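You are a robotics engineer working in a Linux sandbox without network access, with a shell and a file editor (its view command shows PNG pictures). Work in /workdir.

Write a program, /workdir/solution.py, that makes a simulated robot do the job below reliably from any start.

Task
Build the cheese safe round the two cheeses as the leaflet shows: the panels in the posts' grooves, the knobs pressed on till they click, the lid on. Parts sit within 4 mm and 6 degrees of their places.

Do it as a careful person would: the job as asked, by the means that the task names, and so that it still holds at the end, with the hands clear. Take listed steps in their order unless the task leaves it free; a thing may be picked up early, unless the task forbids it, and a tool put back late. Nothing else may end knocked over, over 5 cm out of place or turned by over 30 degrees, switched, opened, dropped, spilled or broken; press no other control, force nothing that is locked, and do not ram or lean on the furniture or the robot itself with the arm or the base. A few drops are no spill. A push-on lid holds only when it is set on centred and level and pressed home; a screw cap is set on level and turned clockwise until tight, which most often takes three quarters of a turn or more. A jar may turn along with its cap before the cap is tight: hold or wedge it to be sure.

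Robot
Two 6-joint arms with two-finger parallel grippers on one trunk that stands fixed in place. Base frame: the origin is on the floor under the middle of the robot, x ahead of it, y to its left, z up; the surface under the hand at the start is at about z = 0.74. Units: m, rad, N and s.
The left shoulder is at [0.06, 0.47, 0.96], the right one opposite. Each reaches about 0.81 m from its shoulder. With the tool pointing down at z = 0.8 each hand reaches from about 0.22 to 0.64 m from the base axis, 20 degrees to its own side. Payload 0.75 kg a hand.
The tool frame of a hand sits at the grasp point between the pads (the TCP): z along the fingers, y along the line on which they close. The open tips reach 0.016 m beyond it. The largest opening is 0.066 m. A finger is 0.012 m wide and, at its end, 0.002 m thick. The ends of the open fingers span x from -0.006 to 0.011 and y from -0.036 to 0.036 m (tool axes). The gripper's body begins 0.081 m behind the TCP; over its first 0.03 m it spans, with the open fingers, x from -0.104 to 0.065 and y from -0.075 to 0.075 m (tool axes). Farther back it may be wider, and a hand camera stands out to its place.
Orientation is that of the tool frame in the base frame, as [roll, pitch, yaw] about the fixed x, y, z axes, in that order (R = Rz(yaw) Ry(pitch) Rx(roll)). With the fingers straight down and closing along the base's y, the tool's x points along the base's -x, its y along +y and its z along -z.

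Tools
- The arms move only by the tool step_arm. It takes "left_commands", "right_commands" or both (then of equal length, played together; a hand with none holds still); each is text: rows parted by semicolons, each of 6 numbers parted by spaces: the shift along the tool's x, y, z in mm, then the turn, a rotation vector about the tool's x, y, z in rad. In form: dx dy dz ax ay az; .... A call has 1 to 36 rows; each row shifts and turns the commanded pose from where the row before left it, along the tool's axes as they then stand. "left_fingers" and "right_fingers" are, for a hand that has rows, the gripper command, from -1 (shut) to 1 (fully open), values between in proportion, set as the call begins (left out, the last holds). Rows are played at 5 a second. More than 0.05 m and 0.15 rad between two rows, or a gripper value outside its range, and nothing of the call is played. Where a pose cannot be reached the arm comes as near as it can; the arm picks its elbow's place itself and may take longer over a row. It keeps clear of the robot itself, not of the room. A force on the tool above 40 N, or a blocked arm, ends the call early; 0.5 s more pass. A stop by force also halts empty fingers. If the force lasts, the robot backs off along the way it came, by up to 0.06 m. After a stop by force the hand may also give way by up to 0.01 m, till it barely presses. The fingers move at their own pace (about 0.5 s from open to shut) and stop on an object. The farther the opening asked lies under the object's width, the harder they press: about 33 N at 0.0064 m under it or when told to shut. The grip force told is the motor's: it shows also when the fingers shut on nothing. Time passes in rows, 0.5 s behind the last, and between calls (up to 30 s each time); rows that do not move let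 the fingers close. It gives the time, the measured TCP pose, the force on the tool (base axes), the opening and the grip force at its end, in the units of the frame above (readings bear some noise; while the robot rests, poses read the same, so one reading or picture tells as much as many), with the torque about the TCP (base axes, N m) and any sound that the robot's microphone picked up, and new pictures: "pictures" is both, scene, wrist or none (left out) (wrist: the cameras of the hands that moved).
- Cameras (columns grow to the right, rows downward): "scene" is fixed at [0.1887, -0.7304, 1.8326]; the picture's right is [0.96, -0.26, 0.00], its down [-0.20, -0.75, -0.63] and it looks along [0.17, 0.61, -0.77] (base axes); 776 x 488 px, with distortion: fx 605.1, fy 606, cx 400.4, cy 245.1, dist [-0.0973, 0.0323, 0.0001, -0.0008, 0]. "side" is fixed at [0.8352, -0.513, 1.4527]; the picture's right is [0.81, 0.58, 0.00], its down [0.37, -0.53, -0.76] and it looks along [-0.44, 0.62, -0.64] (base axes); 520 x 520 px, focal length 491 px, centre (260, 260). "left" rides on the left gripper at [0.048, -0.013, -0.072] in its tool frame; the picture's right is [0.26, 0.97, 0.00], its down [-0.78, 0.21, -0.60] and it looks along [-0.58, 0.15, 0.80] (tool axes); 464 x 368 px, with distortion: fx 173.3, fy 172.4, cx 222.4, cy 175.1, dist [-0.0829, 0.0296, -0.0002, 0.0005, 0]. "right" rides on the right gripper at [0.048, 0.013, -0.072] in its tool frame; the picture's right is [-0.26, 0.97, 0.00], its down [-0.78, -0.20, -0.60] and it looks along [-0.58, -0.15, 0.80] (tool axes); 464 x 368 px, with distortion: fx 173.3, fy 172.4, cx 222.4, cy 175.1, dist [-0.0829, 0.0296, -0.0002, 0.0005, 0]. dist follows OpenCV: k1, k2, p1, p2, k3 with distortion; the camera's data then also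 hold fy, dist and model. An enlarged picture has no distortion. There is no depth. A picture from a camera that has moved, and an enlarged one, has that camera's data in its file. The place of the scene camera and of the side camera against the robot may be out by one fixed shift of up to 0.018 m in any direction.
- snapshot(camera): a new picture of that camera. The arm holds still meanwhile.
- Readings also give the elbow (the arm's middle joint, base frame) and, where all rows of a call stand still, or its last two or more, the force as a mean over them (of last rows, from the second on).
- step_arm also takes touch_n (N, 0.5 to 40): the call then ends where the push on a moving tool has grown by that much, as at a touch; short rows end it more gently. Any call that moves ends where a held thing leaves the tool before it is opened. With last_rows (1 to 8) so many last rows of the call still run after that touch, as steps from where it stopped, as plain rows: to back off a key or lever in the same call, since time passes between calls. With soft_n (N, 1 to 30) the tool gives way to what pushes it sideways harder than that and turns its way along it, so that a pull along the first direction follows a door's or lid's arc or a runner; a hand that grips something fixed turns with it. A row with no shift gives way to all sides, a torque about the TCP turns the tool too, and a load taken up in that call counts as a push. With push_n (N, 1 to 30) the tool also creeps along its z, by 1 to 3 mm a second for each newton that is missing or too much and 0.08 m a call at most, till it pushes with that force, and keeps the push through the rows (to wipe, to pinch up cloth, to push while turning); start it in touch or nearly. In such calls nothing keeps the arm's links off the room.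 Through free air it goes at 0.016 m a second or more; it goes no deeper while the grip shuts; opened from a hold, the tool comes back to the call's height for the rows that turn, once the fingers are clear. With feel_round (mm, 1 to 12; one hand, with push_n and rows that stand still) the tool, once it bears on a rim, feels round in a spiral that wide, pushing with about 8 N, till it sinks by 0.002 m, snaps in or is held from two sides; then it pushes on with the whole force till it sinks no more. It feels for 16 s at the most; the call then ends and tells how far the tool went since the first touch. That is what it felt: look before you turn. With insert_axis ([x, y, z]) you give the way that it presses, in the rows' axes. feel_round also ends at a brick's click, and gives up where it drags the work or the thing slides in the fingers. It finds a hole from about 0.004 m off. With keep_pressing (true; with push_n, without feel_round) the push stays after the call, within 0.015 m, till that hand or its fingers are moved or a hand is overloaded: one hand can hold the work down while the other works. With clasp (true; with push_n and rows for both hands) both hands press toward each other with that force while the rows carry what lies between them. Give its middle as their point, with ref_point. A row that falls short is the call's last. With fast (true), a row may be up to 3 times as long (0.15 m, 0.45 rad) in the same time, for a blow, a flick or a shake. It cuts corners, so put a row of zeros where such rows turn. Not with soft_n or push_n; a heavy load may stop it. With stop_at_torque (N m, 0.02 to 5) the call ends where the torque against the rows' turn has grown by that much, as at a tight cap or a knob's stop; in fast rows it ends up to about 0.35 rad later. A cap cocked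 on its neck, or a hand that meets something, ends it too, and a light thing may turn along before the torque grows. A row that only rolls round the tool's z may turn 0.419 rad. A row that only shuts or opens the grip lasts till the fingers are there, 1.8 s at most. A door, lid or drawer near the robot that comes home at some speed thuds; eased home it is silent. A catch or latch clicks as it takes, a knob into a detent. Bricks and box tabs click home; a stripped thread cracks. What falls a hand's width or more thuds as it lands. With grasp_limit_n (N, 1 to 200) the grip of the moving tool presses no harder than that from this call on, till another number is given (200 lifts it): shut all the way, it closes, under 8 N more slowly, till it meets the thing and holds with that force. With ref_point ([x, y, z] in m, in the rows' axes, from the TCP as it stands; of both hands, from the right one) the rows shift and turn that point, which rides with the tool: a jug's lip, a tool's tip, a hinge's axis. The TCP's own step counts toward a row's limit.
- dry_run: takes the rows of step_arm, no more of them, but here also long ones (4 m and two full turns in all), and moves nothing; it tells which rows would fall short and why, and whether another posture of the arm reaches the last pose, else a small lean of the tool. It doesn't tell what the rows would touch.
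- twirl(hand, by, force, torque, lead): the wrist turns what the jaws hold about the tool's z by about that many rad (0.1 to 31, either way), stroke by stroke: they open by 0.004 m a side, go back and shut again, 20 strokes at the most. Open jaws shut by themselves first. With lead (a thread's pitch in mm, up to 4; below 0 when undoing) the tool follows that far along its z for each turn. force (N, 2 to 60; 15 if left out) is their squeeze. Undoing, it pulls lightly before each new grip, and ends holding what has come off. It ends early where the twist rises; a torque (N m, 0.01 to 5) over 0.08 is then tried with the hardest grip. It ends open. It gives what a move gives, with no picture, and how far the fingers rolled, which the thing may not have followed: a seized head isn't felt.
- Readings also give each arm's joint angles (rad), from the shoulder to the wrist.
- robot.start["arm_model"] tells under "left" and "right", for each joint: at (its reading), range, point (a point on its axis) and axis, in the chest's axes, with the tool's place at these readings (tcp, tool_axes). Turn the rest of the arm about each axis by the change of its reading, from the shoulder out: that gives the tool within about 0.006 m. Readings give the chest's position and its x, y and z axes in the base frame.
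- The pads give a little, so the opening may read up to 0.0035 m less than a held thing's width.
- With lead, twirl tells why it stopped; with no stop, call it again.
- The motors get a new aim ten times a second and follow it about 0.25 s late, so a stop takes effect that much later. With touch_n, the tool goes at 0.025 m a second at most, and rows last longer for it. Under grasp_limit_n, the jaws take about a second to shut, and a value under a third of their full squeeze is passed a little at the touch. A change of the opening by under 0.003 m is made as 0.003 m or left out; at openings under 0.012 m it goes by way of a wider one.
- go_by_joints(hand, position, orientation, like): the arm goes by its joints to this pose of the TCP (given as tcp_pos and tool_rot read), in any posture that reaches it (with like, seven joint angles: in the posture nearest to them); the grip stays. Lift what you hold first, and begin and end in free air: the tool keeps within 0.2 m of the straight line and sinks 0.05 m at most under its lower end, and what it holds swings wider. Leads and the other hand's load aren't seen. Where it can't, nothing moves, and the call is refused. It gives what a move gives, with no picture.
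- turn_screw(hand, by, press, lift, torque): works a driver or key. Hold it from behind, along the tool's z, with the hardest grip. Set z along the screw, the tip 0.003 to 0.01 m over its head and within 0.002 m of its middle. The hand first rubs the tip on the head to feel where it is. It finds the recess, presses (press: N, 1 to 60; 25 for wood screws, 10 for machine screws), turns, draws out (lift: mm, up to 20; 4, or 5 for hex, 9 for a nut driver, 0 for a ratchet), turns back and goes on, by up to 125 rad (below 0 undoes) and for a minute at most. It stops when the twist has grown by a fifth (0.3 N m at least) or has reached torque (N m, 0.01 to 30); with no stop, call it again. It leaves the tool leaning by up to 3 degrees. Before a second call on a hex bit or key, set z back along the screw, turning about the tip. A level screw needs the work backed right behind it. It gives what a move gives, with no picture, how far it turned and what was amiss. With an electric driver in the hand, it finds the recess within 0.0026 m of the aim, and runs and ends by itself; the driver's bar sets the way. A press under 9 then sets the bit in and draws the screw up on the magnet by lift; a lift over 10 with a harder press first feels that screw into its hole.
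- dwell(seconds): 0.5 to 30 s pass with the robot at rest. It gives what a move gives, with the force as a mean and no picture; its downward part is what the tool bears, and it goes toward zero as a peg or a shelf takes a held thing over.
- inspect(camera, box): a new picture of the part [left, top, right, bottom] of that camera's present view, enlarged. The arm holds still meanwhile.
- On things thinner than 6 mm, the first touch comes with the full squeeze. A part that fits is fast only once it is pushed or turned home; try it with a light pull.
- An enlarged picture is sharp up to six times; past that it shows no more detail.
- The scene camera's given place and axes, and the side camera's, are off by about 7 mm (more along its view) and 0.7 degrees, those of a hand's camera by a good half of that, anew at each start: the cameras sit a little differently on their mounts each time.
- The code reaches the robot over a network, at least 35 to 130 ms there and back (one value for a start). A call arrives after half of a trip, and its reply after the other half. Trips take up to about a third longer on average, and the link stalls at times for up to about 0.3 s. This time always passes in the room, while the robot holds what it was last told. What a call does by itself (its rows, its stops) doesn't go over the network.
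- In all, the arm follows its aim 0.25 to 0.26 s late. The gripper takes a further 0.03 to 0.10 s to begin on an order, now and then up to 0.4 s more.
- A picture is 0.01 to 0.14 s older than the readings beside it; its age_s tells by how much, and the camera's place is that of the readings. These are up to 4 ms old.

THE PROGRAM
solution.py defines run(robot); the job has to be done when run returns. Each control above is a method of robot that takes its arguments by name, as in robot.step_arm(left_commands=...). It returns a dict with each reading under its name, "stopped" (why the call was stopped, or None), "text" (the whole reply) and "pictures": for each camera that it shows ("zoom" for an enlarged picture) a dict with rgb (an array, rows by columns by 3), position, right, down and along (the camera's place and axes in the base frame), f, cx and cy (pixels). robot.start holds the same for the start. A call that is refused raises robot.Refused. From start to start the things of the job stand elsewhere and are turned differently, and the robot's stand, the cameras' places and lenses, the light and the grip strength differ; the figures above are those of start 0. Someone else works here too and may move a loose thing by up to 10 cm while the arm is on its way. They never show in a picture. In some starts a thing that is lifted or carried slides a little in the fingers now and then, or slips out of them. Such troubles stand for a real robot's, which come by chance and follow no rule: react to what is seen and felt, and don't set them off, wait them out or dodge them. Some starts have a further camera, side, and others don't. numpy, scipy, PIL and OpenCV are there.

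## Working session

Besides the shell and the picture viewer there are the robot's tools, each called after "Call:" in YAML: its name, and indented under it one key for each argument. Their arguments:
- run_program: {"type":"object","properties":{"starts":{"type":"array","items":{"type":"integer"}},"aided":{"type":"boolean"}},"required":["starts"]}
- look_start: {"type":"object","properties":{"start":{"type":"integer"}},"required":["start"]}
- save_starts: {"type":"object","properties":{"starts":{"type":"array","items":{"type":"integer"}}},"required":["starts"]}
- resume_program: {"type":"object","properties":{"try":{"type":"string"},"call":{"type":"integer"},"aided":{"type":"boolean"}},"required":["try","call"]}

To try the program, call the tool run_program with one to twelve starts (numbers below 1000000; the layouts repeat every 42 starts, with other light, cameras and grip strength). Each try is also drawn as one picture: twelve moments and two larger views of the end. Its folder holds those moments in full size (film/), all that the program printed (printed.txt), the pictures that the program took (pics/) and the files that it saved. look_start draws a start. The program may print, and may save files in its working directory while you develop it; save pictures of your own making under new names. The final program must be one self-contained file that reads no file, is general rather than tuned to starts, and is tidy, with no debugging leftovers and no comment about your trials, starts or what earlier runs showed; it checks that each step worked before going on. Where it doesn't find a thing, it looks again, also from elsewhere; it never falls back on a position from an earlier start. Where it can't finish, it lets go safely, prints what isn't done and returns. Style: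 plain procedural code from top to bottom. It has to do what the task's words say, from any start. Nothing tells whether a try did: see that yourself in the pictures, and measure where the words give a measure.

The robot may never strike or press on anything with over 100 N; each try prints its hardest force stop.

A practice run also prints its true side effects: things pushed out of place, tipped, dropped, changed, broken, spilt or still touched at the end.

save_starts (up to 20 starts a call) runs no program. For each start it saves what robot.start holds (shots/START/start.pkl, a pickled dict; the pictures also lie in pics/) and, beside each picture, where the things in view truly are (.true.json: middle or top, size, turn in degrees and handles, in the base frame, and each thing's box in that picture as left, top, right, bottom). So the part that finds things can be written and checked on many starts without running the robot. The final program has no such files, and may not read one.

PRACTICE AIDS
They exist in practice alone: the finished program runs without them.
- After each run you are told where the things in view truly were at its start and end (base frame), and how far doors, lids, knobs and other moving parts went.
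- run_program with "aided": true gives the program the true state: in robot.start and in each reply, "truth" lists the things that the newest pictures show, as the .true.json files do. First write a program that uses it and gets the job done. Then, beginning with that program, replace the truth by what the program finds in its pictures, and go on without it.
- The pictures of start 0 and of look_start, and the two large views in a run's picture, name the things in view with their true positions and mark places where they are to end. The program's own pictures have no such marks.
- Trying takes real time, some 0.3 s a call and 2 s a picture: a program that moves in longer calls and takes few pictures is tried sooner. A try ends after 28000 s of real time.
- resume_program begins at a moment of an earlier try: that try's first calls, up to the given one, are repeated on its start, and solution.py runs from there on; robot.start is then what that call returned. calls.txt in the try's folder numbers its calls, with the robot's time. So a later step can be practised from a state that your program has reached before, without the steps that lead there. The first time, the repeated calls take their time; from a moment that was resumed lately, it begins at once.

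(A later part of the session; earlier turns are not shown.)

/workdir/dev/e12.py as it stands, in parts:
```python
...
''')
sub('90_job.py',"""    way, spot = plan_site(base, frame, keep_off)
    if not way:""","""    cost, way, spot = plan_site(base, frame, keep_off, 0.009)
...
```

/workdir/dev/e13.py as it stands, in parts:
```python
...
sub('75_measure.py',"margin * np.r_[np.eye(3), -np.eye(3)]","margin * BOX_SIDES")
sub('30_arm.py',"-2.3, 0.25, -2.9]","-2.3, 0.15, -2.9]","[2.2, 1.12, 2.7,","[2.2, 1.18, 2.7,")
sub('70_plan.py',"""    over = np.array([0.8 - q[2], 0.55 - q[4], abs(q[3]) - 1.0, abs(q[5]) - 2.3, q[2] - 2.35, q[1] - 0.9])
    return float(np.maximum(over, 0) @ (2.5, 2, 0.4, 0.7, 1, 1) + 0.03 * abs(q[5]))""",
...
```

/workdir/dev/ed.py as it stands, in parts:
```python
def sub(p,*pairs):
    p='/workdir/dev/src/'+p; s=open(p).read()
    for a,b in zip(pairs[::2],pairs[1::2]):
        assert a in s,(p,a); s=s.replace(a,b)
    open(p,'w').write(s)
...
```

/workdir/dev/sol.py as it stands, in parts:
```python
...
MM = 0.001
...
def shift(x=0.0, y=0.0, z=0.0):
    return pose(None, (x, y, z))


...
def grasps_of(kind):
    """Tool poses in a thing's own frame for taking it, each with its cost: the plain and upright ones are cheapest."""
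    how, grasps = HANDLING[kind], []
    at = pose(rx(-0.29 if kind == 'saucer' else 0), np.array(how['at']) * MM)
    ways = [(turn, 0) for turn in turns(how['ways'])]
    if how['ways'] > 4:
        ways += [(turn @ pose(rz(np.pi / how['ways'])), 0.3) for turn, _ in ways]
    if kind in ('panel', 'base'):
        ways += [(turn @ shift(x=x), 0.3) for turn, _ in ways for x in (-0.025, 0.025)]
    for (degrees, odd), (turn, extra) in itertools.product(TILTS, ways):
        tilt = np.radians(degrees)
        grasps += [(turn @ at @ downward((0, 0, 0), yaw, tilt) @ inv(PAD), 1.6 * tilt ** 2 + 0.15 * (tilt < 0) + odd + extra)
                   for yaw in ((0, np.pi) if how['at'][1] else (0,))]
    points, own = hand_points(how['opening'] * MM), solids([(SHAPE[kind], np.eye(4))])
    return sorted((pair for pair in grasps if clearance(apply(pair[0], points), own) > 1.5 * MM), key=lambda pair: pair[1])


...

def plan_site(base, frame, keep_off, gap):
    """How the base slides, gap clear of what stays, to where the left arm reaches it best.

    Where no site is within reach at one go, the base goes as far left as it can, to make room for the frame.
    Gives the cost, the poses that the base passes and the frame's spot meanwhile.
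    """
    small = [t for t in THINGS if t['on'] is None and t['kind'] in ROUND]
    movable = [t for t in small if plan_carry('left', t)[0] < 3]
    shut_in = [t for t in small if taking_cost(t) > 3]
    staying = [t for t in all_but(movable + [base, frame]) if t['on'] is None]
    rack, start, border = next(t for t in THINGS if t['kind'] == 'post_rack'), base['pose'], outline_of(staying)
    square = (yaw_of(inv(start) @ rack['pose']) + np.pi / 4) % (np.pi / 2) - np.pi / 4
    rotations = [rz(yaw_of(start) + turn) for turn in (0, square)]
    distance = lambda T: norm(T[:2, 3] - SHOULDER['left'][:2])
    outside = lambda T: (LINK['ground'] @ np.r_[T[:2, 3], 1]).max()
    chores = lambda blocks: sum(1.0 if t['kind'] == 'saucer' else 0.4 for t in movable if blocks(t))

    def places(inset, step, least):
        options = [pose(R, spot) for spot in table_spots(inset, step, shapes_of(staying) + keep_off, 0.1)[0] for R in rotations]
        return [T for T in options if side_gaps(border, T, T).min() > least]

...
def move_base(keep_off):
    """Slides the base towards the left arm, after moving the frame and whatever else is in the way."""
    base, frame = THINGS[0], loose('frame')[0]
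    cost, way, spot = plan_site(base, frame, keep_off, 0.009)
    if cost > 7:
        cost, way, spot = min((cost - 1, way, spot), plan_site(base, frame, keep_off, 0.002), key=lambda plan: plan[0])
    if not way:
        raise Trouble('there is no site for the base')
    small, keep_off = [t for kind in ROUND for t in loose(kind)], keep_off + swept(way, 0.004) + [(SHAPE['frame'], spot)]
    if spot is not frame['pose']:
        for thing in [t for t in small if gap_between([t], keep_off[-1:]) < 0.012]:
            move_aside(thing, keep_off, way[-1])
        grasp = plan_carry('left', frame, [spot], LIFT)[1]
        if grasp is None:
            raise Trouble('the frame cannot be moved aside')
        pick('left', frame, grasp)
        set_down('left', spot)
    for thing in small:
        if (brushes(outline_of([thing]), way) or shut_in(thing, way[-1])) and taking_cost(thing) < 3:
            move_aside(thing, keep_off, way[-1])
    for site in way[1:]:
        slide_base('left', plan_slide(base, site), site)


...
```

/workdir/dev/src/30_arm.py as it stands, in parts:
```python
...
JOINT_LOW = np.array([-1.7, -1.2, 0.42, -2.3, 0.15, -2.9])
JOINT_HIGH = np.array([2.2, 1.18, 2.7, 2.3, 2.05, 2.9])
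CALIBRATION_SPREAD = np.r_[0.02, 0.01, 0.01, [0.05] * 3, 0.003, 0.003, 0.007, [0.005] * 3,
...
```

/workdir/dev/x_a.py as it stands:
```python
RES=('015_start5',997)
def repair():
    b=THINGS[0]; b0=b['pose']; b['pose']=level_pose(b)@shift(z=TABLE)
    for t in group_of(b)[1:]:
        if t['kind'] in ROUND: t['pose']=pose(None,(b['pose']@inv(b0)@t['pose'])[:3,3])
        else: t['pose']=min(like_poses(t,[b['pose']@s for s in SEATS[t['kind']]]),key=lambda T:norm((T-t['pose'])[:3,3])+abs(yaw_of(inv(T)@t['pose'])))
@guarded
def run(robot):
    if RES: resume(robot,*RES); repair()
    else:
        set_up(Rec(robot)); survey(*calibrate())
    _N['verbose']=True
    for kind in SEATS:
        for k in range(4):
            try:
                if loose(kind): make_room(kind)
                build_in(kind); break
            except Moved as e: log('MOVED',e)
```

```bash
cd /workdir/dev && cat > e14.py <<'E'
from ed import *
sub('30_arm.py',"[2.2, 1.18, 2.7,","[2.2, 1.2, 2.7,")
sub('70_plan.py',"""                   for yaw in ((0, np.pi) if how['at'][1] else (0,))]
""","""                   for yaw in ((0, np.pi) if how['at'][1] else (0,))]
    if kind in ('knob', 'cheese'):
        grasps += [(shift(z=1.5 * MM) @ grasp @ shift(z=-6 * MM), cost + 0.8) for grasp, cost in grasps if grasp[2, 2] > -0.8]
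""","def plan_site(base, frame, keep_off, gap):","def plan_site(base, frame, keep_off, gap, odd_turns=()):",
"for turn in (0, square)]","for turn in (0, square, *odd_turns)]")
sub('90_job.py',"plan_site(base, frame, keep_off, 0.002)","plan_site(base, frame, keep_off, 0.002, (-0.3, 0.3))")
E
python e14.py && python build.py x_a.py && mkdir -p simdir && cat > simall.sh <<'E'
#!/bin/bash
# runs a frozen copy of the planner over layouts in the background -> a.txt b.txt
cd /workdir/dev; cp sol.py simdir/; for f in t32 t33 off ld mont; do sed "s#sys.path.insert(0,'/workdir/dev')#sys.path.insert(0,'/workdir/dev/simdir')#" $f.py > simdir/$f.py; done
export OMP_NUM_THREADS=1 OPENBLAS_NUM_THREADS=1
cd simdir; A=(); B=(); i=0; for s in ${2:-$(seq 0 39)}; do if (( i++ % 2 )); then B+=($s); else A+=($s); fi; done
nohup setsid python t33.py $1 ${A[@]} > ../a.txt 2>&1 &
nohup setsid python t33.py $1 ${B[@]} > ../b.txt 2>&1 &
E
./simall.sh r; sleep 100; cat a.txt b.txt
```

```text
2024 lines
1 Lsa17 Lsa17 Lfr0>T Lkn15>T slide0(0.47,0.37) Lkn0>T FAIL no way to bring a cheese into place 41s
17 Lsa17 Lsa22 Lfr0>T Lkn30>T Lkn30>T slide0(0.53,0.37) Rch22>T Lch0 FAIL no way to bring a cheese into place 171s
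015_start2:122 Lsa17 Lsa17 Lfr0>T slide0(0.51,0.27) slide0(0.50,0.37) Lkn0>T FAIL no way to bring a cheese into place 27s
15 Lsa17 Lsa22 Lfr0>T slide0(0.51,0.12) slide0(0.52,0.31) Lkn0>T Rch0>T Lch0 Rch0>T Lch0 Lpo0 Lpo0 Lpo0 Lpo15(0.3) Rpa55>H15 Rpa55>H15 Rpa55>H15 Lpa30(1.0) Lfr0 Lkn0 Lkn0 Lkn0 FAIL no way to bring a knob into place 86s
25 Lsa17 Lsa22(0.2) Lkn0>T Lfr0>T slide0(0.53,0.15) slide0(0.50,0.28) Lkn0>T Rch0>T Lch0 Rch15>T Lch0 Lpo0 Lpo0 Lpo0 Lpo15(0.3) Rpa55>H15 Rpa55>H15 Rpa55>H15 Lpa42(1.1) Lfr0 Lkn0 Lkn15 Lkn15 FAIL no way to bring a knob into place 67s
19 Lsa45(0.5) Lsa22(1.5) Lfr0>T slide15(0.55,0.23) slide0(0.55,0.23) Lkn0>T Lkn15>T Lkn22>T Rch0>T Lch15 Rch0>T Lch15 Lpo0 Lpo0 Lpo15 Lpo30 Rpa55>H15 Rpa65>H0 Rpa55>H15 FAIL no way to bring a panel into place 68sbash: ./simall.sh: Permission denied
```

```bash
cd /workdir && ls && ls dev && wc -l dev/src/*
```

```text
dev
pics
runs
shots
solution.py
start0
__pycache__
a.txt
b.txt
build.py
cal.pkl
e1.py
e10.py
e11.py
e12.py
e13.py
e14.py
e2.py
e3.py
e4.py
e5.py
e6.py
e7.py
e8.py
e9.py
ed.py
ev.py
fd.py
ld.py
lg.sh
lib0.py
m1.png
m2.png
mkstates.py
mont.py
mv.py
off.py
parts0.py
sf.py
showlog.py
simall.sh
simdir
sol.py
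src
states
t1.py
t10.py
t11.py
t12.py
t13.py
t14.py
t15.py
t16.py
t17.py
t18.py
t19.py
t2.py
t20.py
t21.py
t22.py
t23.py
t24.py
t25.py
t26.py
t27.py
t28.py
t29.py
t3.py
t30.py
t31.py
t32.py
t33.py
t34.py
t35.py
t36.py
t37.py
t38.py
t39.py
t4.py
t40.py
t41.py
t42.py
t43.py
t5.py
t6.py
t7.py
t8.py
t9.py
tail.py
vis0.py
vox_left.npy
vox_right.npy
x_a.py
x_cal.py
x_surv.py
   30 dev/src/00_head.py
   65 dev/src/10_geometry.py
  195 dev/src/20_shapes.py
  116 dev/src/30_arm.py
  214 dev/src/40_vision.py
   93 dev/src/45_search.py
  181 dev/src/50_motion.py
  157 dev/src/60_calibrate.py
  134 dev/src/65_things.py
  292 dev/src/70_plan.py
   99 dev/src/75_measure.py
  196 dev/src/80_skills.py
  130 dev/src/90_job.py
 1902 total
```

```bash
cd /workdir && cat dev/simall.sh && cat dev/x_a.py && cat dev/tail.py && cat dev/build.py
```

```text
#!/bin/bash
# runs a frozen copy of the planner over layouts in the background -> a.txt b.txt
cd /workdir/dev; cp sol.py simdir/; for f in t32 t33 off ld mont; do sed "s#sys.path.insert(0,'/workdir/dev')#sys.path.insert(0,'/workdir/dev/simdir')#" $f.py > simdir/$f.py; done
export OMP_NUM_THREADS=1 OPENBLAS_NUM_THREADS=1
cd simdir; A=(); B=(); i=0; for s in ${2:-$(seq 0 39)}; do if (( i++ % 2 )); then B+=($s); else A+=($s); fi; done
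nohup setsid python t33.py $1 ${A[@]} > ../a.txt 2>&1 &
nohup setsid python t33.py $1 ${B[@]} > ../b.txt 2>&1 &
RES=('015_start5',997)
def repair():
    b=THINGS[0]; b0=b['pose']; b['pose']=level_pose(b)@shift(z=TABLE)
    for t in group_of(b)[1:]:
        if t['kind'] in ROUND: t['pose']=pose(None,(b['pose']@inv(b0)@t['pose'])[:3,3])
        else: t['pose']=min(like_poses(t,[b['pose']@s for s in SEATS[t['kind']]]),key=lambda T:norm((T-t['pose'])[:3,3])+abs(yaw_of(inv(T)@t['pose'])))
@guarded
def run(robot):
    if RES: resume(robot,*RES); repair()
    else:
        set_up(Rec(robot)); survey(*calibrate())
    _N['verbose']=True
    for kind in SEATS:
        for k in range(4):
            try:
                if loose(kind): make_room(kind)
                build_in(kind); break
            except Moved as e: log('MOVED',e)
# ======== development tail (not part of the final program)
import pickle, time, sys, copy, os, traceback
np.set_printoptions(linewidth=200,suppress=True,precision=1)
_LOG=open('log.txt','a'); _DUMP=open('dump.pkl','ab'); _N=dict(call=0,pic=0,t0=time.time(),truth={},depth=0)
def log(*a): print('%4d %4.0f'%(_N['call'],LINK.get('reply',{}).get('t',0)),*a,file=_LOG,flush=True)
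def dump(tag,**kw): pickle.dump(dict(tag=tag,call=_N['call'],**kw),_DUMP); _DUMP.flush()
def slim(p):
    if p is None: return None
    return dict(name=p['name'],id=p.get('id'),lens=p['lens'],pose=p['pose'],q=p['q'],robot=[T for s,T in p['robot']])
class Rec:
    def __init__(s,r): s._r=r; s.start=r.start; s.Refused=r.Refused
    def __getattr__(s,n):
        f=getattr(s._r,n)
        def g(**kw):
            try: r=f(**kw)
            except s.Refused as e: log('   ! refused',n,str(e)[:300]); raise
            _N['call']+=1
            if n=='step_arm':
                for h in HANDS:
                    if h+'_commands' in kw: _N['last']=(h,r)
            if r.get('truth'): _N['truth']=r['truth']
            extra=[l for l in r['text'].split('\n') if l and not l.startswith(('t:','left_','right_','chest','left joints','right joints'))] if n not in('snapshot','inspect') else []
            if r.get('stopped') or extra: log('   !',n,r.get('stopped'),'|',' / '.join(extra)[:400],[k for k in r if not k.startswith(('left_','right_','chest')) and k not in('t','text','stopped','pictures','truth')])
            return r
        return g
def wrap(name,after=None,before=None):
    f=globals()[name]
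    def g(*a,**k):
        if before: before(*a,**k)
        r=f(*a,**k)
        if after: after(r,*a,**k)
        return r
    globals()[name]=g
def _pic(p,*a,**k):
    if p is None: return
    _N['pic']+=1; p['id']=_N['call']; cv2.imwrite('p%04d.png'%p['id'],p['rgb'][:,:,::-1],[cv2.IMWRITE_PNG_COMPRESSION,1]); dump('pic',pic=slim(p),truth=_N['truth'],things=copy.deepcopy(THINGS),width={h:ARM[h]['width'] for h in HANDS})
wrap('take_picture',_pic)
_KIND={id(v):k for k,v in SHAPE.items()}
def _fit(R,bodies,pictures,others,widths,gauge=None):
    for (items,frame,spread),r in zip(bodies,R):
        dump('fit',items=[(_KIND[id(s)],T) for s,T in items],pics=[slim(p) for p in pictures],frame=frame,spread=spread,others=[(_KIND[id(s)],T) for s,T in others],widths=widths,gauge=gauge,res=r)
        if _N.get('verbose'): log('      fit',_KIND[id(items[0][0])],len(items),[p['id'] for p in pictures],'m%.2f c%.2f n%d'%(r['match'],r['colour'],r['count']),untwist(inv(frame)@r['motion']@frame)*1000)
wrap('fit_bodies',_fit)
def state(): return copy.deepcopy(dict(ARM=ARM,CAMERA=CAMERA,THINGS=THINGS,ROOM=ROOM,LINK={k:v for k,v in LINK.items() if k not in('robot','reply')}))
def checkpoint(tag=''): pickle.dump(state(),open('ck%d.pkl'%_N['call'],'wb')); log('=====',tag,'cpu %.0f wall %.0f'%(time.process_time(),time.time()-_N['t0']))
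def resume(robot,folder,call):
    st=pickle.load(open('/workdir/runs/%s/ck%d.pkl'%(folder,call),'rb')); _N['call']=call
    for k in('ARM','CAMERA','ROOM','LINK'): globals()[k].update(st[k])
    THINGS[:]=st['THINGS']; LINK['robot']=Rec(robot); LINK['reply']=robot.start
def _err(h,T): return untwist(inv(T)@tool_at(h))*1000
def _gr(g): return 'tilt %.0f'%np.degrees(np.arccos(-g[2,2]))
wrap('solve_calibration',lambda r,h,s,*a:log('cal',h,len(s),'misfit %.1f'%r[1]) if len(s)>10 else 0)
wrap('base_sighting',lambda r,n,*a:r is None and log('no sight',n))
wrap('find_group',lambda r,things,*a:log('find',things[0]['kind'],'%.2f'%r,things[0]['pose'][:3,3]*1000,'%.1f'%np.degrees(yaw_of(things[0]['pose']))))
wrap('settle',lambda r,h,T,*a,**k:log('    settle',_err(h,T)))
wrap('lower',lambda r,h,T,*a,**k:log('    lower %.1f'%(r*1000),_err(h,T),'F',np.array(LINK['reply'][h+'_contact_force'])))
wrap('approach',None,lambda h,t,g:log('  approach',h,t['kind'],t['pose'][:3,3]*1000,_gr(g)))
wrap('close_on',lambda r,h,t:log('  closed %.1f'%(ARM[h]['width']*1000),LINK['reply'][h+'_gripper_force']))
wrap('measure_grip',lambda r,h,p:log('    grip moved %.1f w %.1f'%(r*1000,ARM[h]['width']*1000)))
wrap('set_into',None,lambda h,*s:(log('  set_into',h),checkpoint('set')))
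wrap('set_down',None,lambda h,T:log('  set_down',h,T[:3,3]*1000))
wrap('check_seat',lambda r,h,t,s:log('  seated',t['kind'],untwist(inv(THINGS[0]['pose']@s)@t['pose'])*1000))
wrap('turn_to_grooves',lambda r,p,*a:log('  grooves %.1f'%r,'%.0f'%np.degrees(yaw_of(p['pose'])),p['pose'][:2,3]*1000))
wrap('slide_base',lambda r,h,g,s:log('  slid',untwist(inv(s)@THINGS[0]['pose'])*1000))
def _sent(r,h,aims,*a,**k):
    rp=LINK['reply']; dump('step',hand=h,q=ARM[h]['q'],aim=ARM[h]['aim'],F=rp[h+'_contact_force'],M=rp[h+'_wrist_torque'],w=ARM[h]['width'],t=rp['t'])
    if _N.get('press'): log('      step',tool_at(h)[:3,3]*1000,'F',np.array(rp[h+'_contact_force']),np.array(rp[h+'_wrist_torque'])*10)
wrap('send',_sent)
wrap('press',lambda r,h,*a:(_N.update(press=0),log('  pressed',r)),lambda *a:_N.update(press=1))
wrap('hand_over',None,lambda h,t,g,m:log('  hand_over',m[:3,3]*1000,_gr(g)))
wrap('fetch',None,lambda k:checkpoint(k))
def guarded(f):
    def run(robot):
        try: f(robot)
        except Exception as e: log(traceback.format_exc()); print('EXC',repr(e)[:200])
        checkpoint('end')
    return run
import glob,sys
src='\n\n'.join(open(f).read().rstrip()+'\n' for f in sorted(glob.glob('/workdir/dev/src/[0-9]*.py')))
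open('/workdir/dev/sol.py','w').write(src)
if len(sys.argv)>1 and sys.argv[1]!='final': src+='\n\n'+open('/workdir/dev/tail.py').read()+'\n'+open('/workdir/dev/'+sys.argv[1]).read()
open('/workdir/solution.py','w').write(src)
print(len(src.splitlines()),'lines')
```

```bash
cd /workdir && python dev/build.py x_a.py && bash dev/simall.sh r && cat dev/src/00_head.py dev/src/10_geometry.py dev/src/50_motion.py
```

```text
2024 lines
"""Builds the cheese safe as its leaflet shows.

The arms are first calibrated against the base, as the hand cameras see it.  The parts are found by colour and
measured by fitting edge models to the pictures.  The base is slid to where the arms reach all of it.  Then each
part is picked, measured in the hand, set in and checked: saucers, cheeses, posts, panels, frame, knobs and lid.
"""
import functools
import itertools

import cv2
import numpy as np
from numpy.linalg import inv
from scipy.optimize import least_squares
from scipy.spatial import ConvexHull
from scipy.spatial.transform import Rotation

TABLE = 0.74
MM = 0.001
HANDS = ('left', 'right')
OTHER = {'left': 'right', 'right': 'left'}

LINK = {}      # the robot and its last reply
ARM = {}       # per hand: joints, calibration, friction, what it holds
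CAMERA = {}    # per camera: lens, place, colour of the table
THINGS = []    # everything that is known on the table
ROOM = {}      # fixed obstacles


class Trouble(Exception):
    """A step did not work as planned."""
# ---------------------------------------------------------------- geometry

def rx(a):
    c, s = np.cos(a), np.sin(a)
    return np.array([[1, 0, 0], [0, c, -s], [0, s, c]])


def ry(a):
    c, s = np.cos(a), np.sin(a)
    return np.array([[c, 0, s], [0, 1, 0], [-s, 0, c]])


def rz(a):
    c, s = np.cos(a), np.sin(a)
    return np.array([[c, -s, 0], [s, c, 0], [0, 0, 1]])


def pose(R=None, p=(0, 0, 0)):
    T = np.eye(4)
    if R is not None:
        T[:3, :3] = R
    T[:3, 3] = p
    return T


def shift(x=0.0, y=0.0, z=0.0):
    return pose(None, (x, y, z))


def apply(T, X):
    return X @ T[:3, :3].T + T[:3, 3]


def twist(x):
    """The pose with shift x[:3] and rotation vector x[3:]."""
    return pose(cv2.Rodrigues(np.array(x[3:], float))[0], x[:3])


def untwist(T):
    return np.r_[T[:3, 3], Rotation.from_matrix(T[:3, :3]).as_rotvec()]


def between(A, B, share):
    return A @ twist(untwist(inv(A) @ B) * share)


def yaw_of(T):
    return np.arctan2(T[1, 0] - T[0, 1], T[0, 0] + T[1, 1])


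def lean_of(T):
    return np.arccos(np.clip(T[2, 2], -1, 1))


def norm(v):
    return np.linalg.norm(v, axis=-1)


def unit(v):
    return v / np.maximum(norm(v), 1e-12)[..., None]


def downward(point, yaw=0.0, tilt=0.0):
    """Tool pose with the fingers down, closing level; tilt leans them towards the heading yaw."""
    return pose(rz(yaw) @ ry(np.pi - tilt), point)
# ---------------------------------------------------------------- moving

PARK = {'left': downward((0.22, 0.56, 1.08), 0.3), 'right': downward((0.22, -0.56, 1.08), -0.3)}


def friction_lag(hand, q, way):
    """How far the command has to lead each joint that moves the given way (1 or -1)."""
    load = abs(weight_torque(hand, q)[1])
    ahead = np.array([0.003, 0.008 - 0.0017 * load, 0.004, 0.004, 0.004, 0.004]) + ARM[hand]['lag'][0]
    back = np.array([-0.003, -0.014 - 0.0037 * load, -0.011, -0.004, -0.004, -0.004]) + ARM[hand]['lag'][1]
    return np.where(way > 0, ahead, back)


def send(hand, aims, fingers=None, **options):
    """Commands a series of joint aims, one row each.  Tells whether they were all played."""
    arm, rows = ARM[hand], []
    last = arm['command']
    for aim in aims:
        T = links(hand, aim)[2]
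        whole = untwist(inv(last) @ T)
        n = int(max(norm(whole[:3]) / 0.048, norm(whole[3:]) / 0.145)) + 1
        rows += [between(last, T, (k + 1) / n) for k in range(n)]
        last = T
    if fingers is not None:
        options[hand + '_fingers'] = float(np.clip(2 * fingers / OPENING - 1, -1, 1))
    for first in range(0, len(rows), 36):
        poses = [arm['command']] + rows[first:first + 36]
        steps = [untwist(inv(A) @ B) for A, B in zip(poses, poses[1:])]
        options[hand + '_commands'] = ';'.join('%.4f %.4f %.4f %.6f %.6f %.6f' % (*s[:3] / MM, *s[3:]) for s in steps)
        reply = take_readings(LINK['robot'].step_arm(**options))
        if reply['stopped']:
            arm.update(command=read_tool(reply, hand), aim=arm['q'])
            return False
        arm['command'] = poses[-1]
    arm['aim'] = aims[-1]
    return True


def anchor(hand, q):
    """Goes by joints to q; after that the robot's commanded pose is known exactly."""
    T = links(hand, q)[2]
    take_readings(LINK['robot'].go_by_joints(
        hand=hand, position=T[:3, 3].tolist(), orientation=Rotation.from_matrix(T[:3, :3]).as_euler('xyz').tolist(),
        like=np.insert(q, 2, 0).tolist()))
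    ARM[hand].update(command=T, aim=q)


def follow(hand, path, learn=True, **options):
    """Moves through joint vectors, one a row, leading each joint by its friction.  Tells whether it got through."""
    arm = ARM[hand]
    start = mark = arm['q']
    aim, way, aims = arm['aim'], np.zeros(6), []
    for q in path:
        moves = np.abs(q - mark) > 0.0008
        way = np.where(moves, np.sign(q - mark), way)
        lag = friction_lag(hand, q, way)
        if len(path) == 1:
            lag = way * np.maximum(way * lag - 0.0015, way * (aim - mark))
        aim, mark = np.where(moves, q + lag, aim), np.where(moves, q, mark)
        aims.append(aim)
    if not send(hand, aims + [aim], **options):
        return False
    if learn:
        surplus = np.clip(aim - arm['q'] - friction_lag(hand, arm['q'], way), -0.008, 0.008)
        for side, sign in enumerate((1, -1)):
            arm['lag'][side] += 0.3 * surplus * ((way == sign) & (np.abs(arm['q'] - start) > 0.004))
    return True


def rest(hand, rows=1, **options):
    return send(hand, [ARM[hand]['aim']] * rows, **options)


def travel_of(hand, a, b):
    """Roughly how far the hand and what it holds sweep between two joint vectors."""
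    return float(norm((a - b) * (0.5, 0.55, 0.45, 0.25, 0.3, 0.17)))


def straight(hand, A, B, step):
    """Joint vectors along the straight line from one tool pose to another, or None if it leaves the reach."""
    whole = untwist(inv(A) @ B)
    n = int(max(norm(whole[:3]), 0.2 * norm(whole[3:])) / step) + 1
    path = [joints_for(hand, between(A, B, (k + 1) / n), 0.08) for k in range(n)]
    return None if any(q is None for q in path) else path


def glide(hand, T, step=0.012, **options):
    """Moves the tool straight to T.  Tells whether it got through without a stop."""
    path = straight(hand, tool_at(hand), T, step)
    if path is None:
        raise Trouble('a straight move is out of reach')
    return follow(hand, path, **options)


def settle(hand, T, points=np.zeros((1, 3)), within=0.8 * MM, tries=5):
    """Nudges the joints till the given points of the tool frame lie where they do with the tool at T."""
    for _ in range(tries):
        miss = (apply(tool_at(hand), points) - apply(T, points)) * (1, 1, 0.6)
        if norm(miss).max() < within or not glide(hand, T):
            return


# ---------------------------------------------------------------- keeping clear

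def obstacles(hand, leave_out=()):
    """The solids that a hand has to keep clear of."""
    things = [t for t in THINGS if t is not ARM[hand]['held'] and not any(t is s for s in leave_out)]
    return solids(shapes_of(things) + list(ROOM.values()) + arm_shapes(OTHER[hand]))


def hand_points(width, load=None, grip=None):
    """Skin points in the tool frame: of the hand at this opening, and of a thing held at the pose grip."""
    items = finger_shapes(np.eye(4), width) + [(PALM, np.eye(4))]
    if load is not None:
        items.append((SHAPE[load['kind']], grip))
    return np.concatenate([apply(T, shape['points']) for shape, T in items])


def room_at(hand, q, points, scene):
    forearm = apply(links(hand, q)[1], FOREARM['points'])
    return min(clearance(apply(tool_at(hand, q), points), scene), clearance(forearm, scene))


def find_route(hand, goal, width, wish=0.022):
    """Joint vectors to pass on straight joint moves that lead to goal, if possible wish clear of everything."""
    arm, scene = ARM[hand], obstacles(hand)
    points = hand_points(width, arm['held'], arm['grip'])
    ends = [(q, room_at(hand, q, points, scene)) for q in (arm['q'], goal)]

    def clear(a, b):
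        n = int(travel_of(hand, a, b) / 0.015) + 1
        for share in sorted(np.arange(1, n + 1) / n, key=lambda s: (s * 7.3) % 1):
            q = a + (b - a) * share
            need = min([wish] + [room - 0.003 + 0.15 * max(0, travel_of(hand, q, end) - 0.04) for end, room in ends])
            if room_at(hand, q, points, scene) < need:
                return False
        return True

    if clear(arm['q'], goal):
        return [goal]
    trees, random = ([[arm['q']]], [[goal]]), np.random.default_rng(0)
    for attempt in range(240):
        own, other = trees[attempt % 2], trees[1 - attempt % 2]
        branch = own[random.integers(len(own))] if attempt > 40 else own[0]
        T = tool_at(hand, branch[-1])
        step = random.uniform((-0.03, -0.03, 0.02), (0.03, 0.03, 0.18))
        step += unit((SHOULDER[hand] - T[:3, 3]) * (1, 1, 0)) * random.uniform(-0.02, 0.12) * (attempt > 6)
        q = joints_for(hand, shift(*step) @ T if attempt % 10 < 8 else T @ shift(z=-random.uniform(0.02, 0.08)))
        if q is None or not clear(branch[-1], q):
            continue
        own.append(branch + [q])
        for match in sorted(other, key=lambda b: travel_of(hand, q, b[-1]) - 3 * tool_at(hand, b[-1])[2, 3])[:2]:
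            if clear(q, match[-1]):
                route = own[-1] + match[::-1]
                return (route[::-1] if attempt % 2 else route)[1:]
    if wish > 0.01:
        return find_route(hand, goal, width, 0.008)
    raise Trouble('no free way for the %s arm' % hand)


def travel(hand, T, fingers=None):
    """Takes the tool through free air to T, setting off and arriving gently."""
    arm, goal = ARM[hand], joints_for(hand, T, 0.05)
    if goal is None:
        raise Trouble('out of reach for the %s arm' % hand)
    route = np.array([arm['q']] + find_route(hand, goal, max(arm['width'], fingers or 0)))
    marks = np.r_[0, np.cumsum([travel_of(hand, a, b) + 1e-9 for a, b in zip(route, route[1:])])]
    path, done = [], 0.0
    while done < marks[-1]:
        done += min(0.024 if arm['held'] else 0.034, 0.006 + 0.6 * done, 0.005 + 0.45 * (marks[-1] - done))
        path.append(np.array([np.interp(done, marks, column) for column in route.T]))
    if not follow(hand, path, fingers=fingers):
        raise Trouble('the %s arm was stopped: %s' % (hand, LINK['reply']['stopped']))
    if travel_of(hand, arm['q'], goal) > 0.025:
        anchor(hand, arm['q'])
        raise Trouble('the %s arm did not arrive' % hand)


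def park(hand):
    if norm(tool_at(hand)[:3, 3] - PARK[hand][:3, 3]) > 0.05:
        travel(hand, PARK[hand])
```

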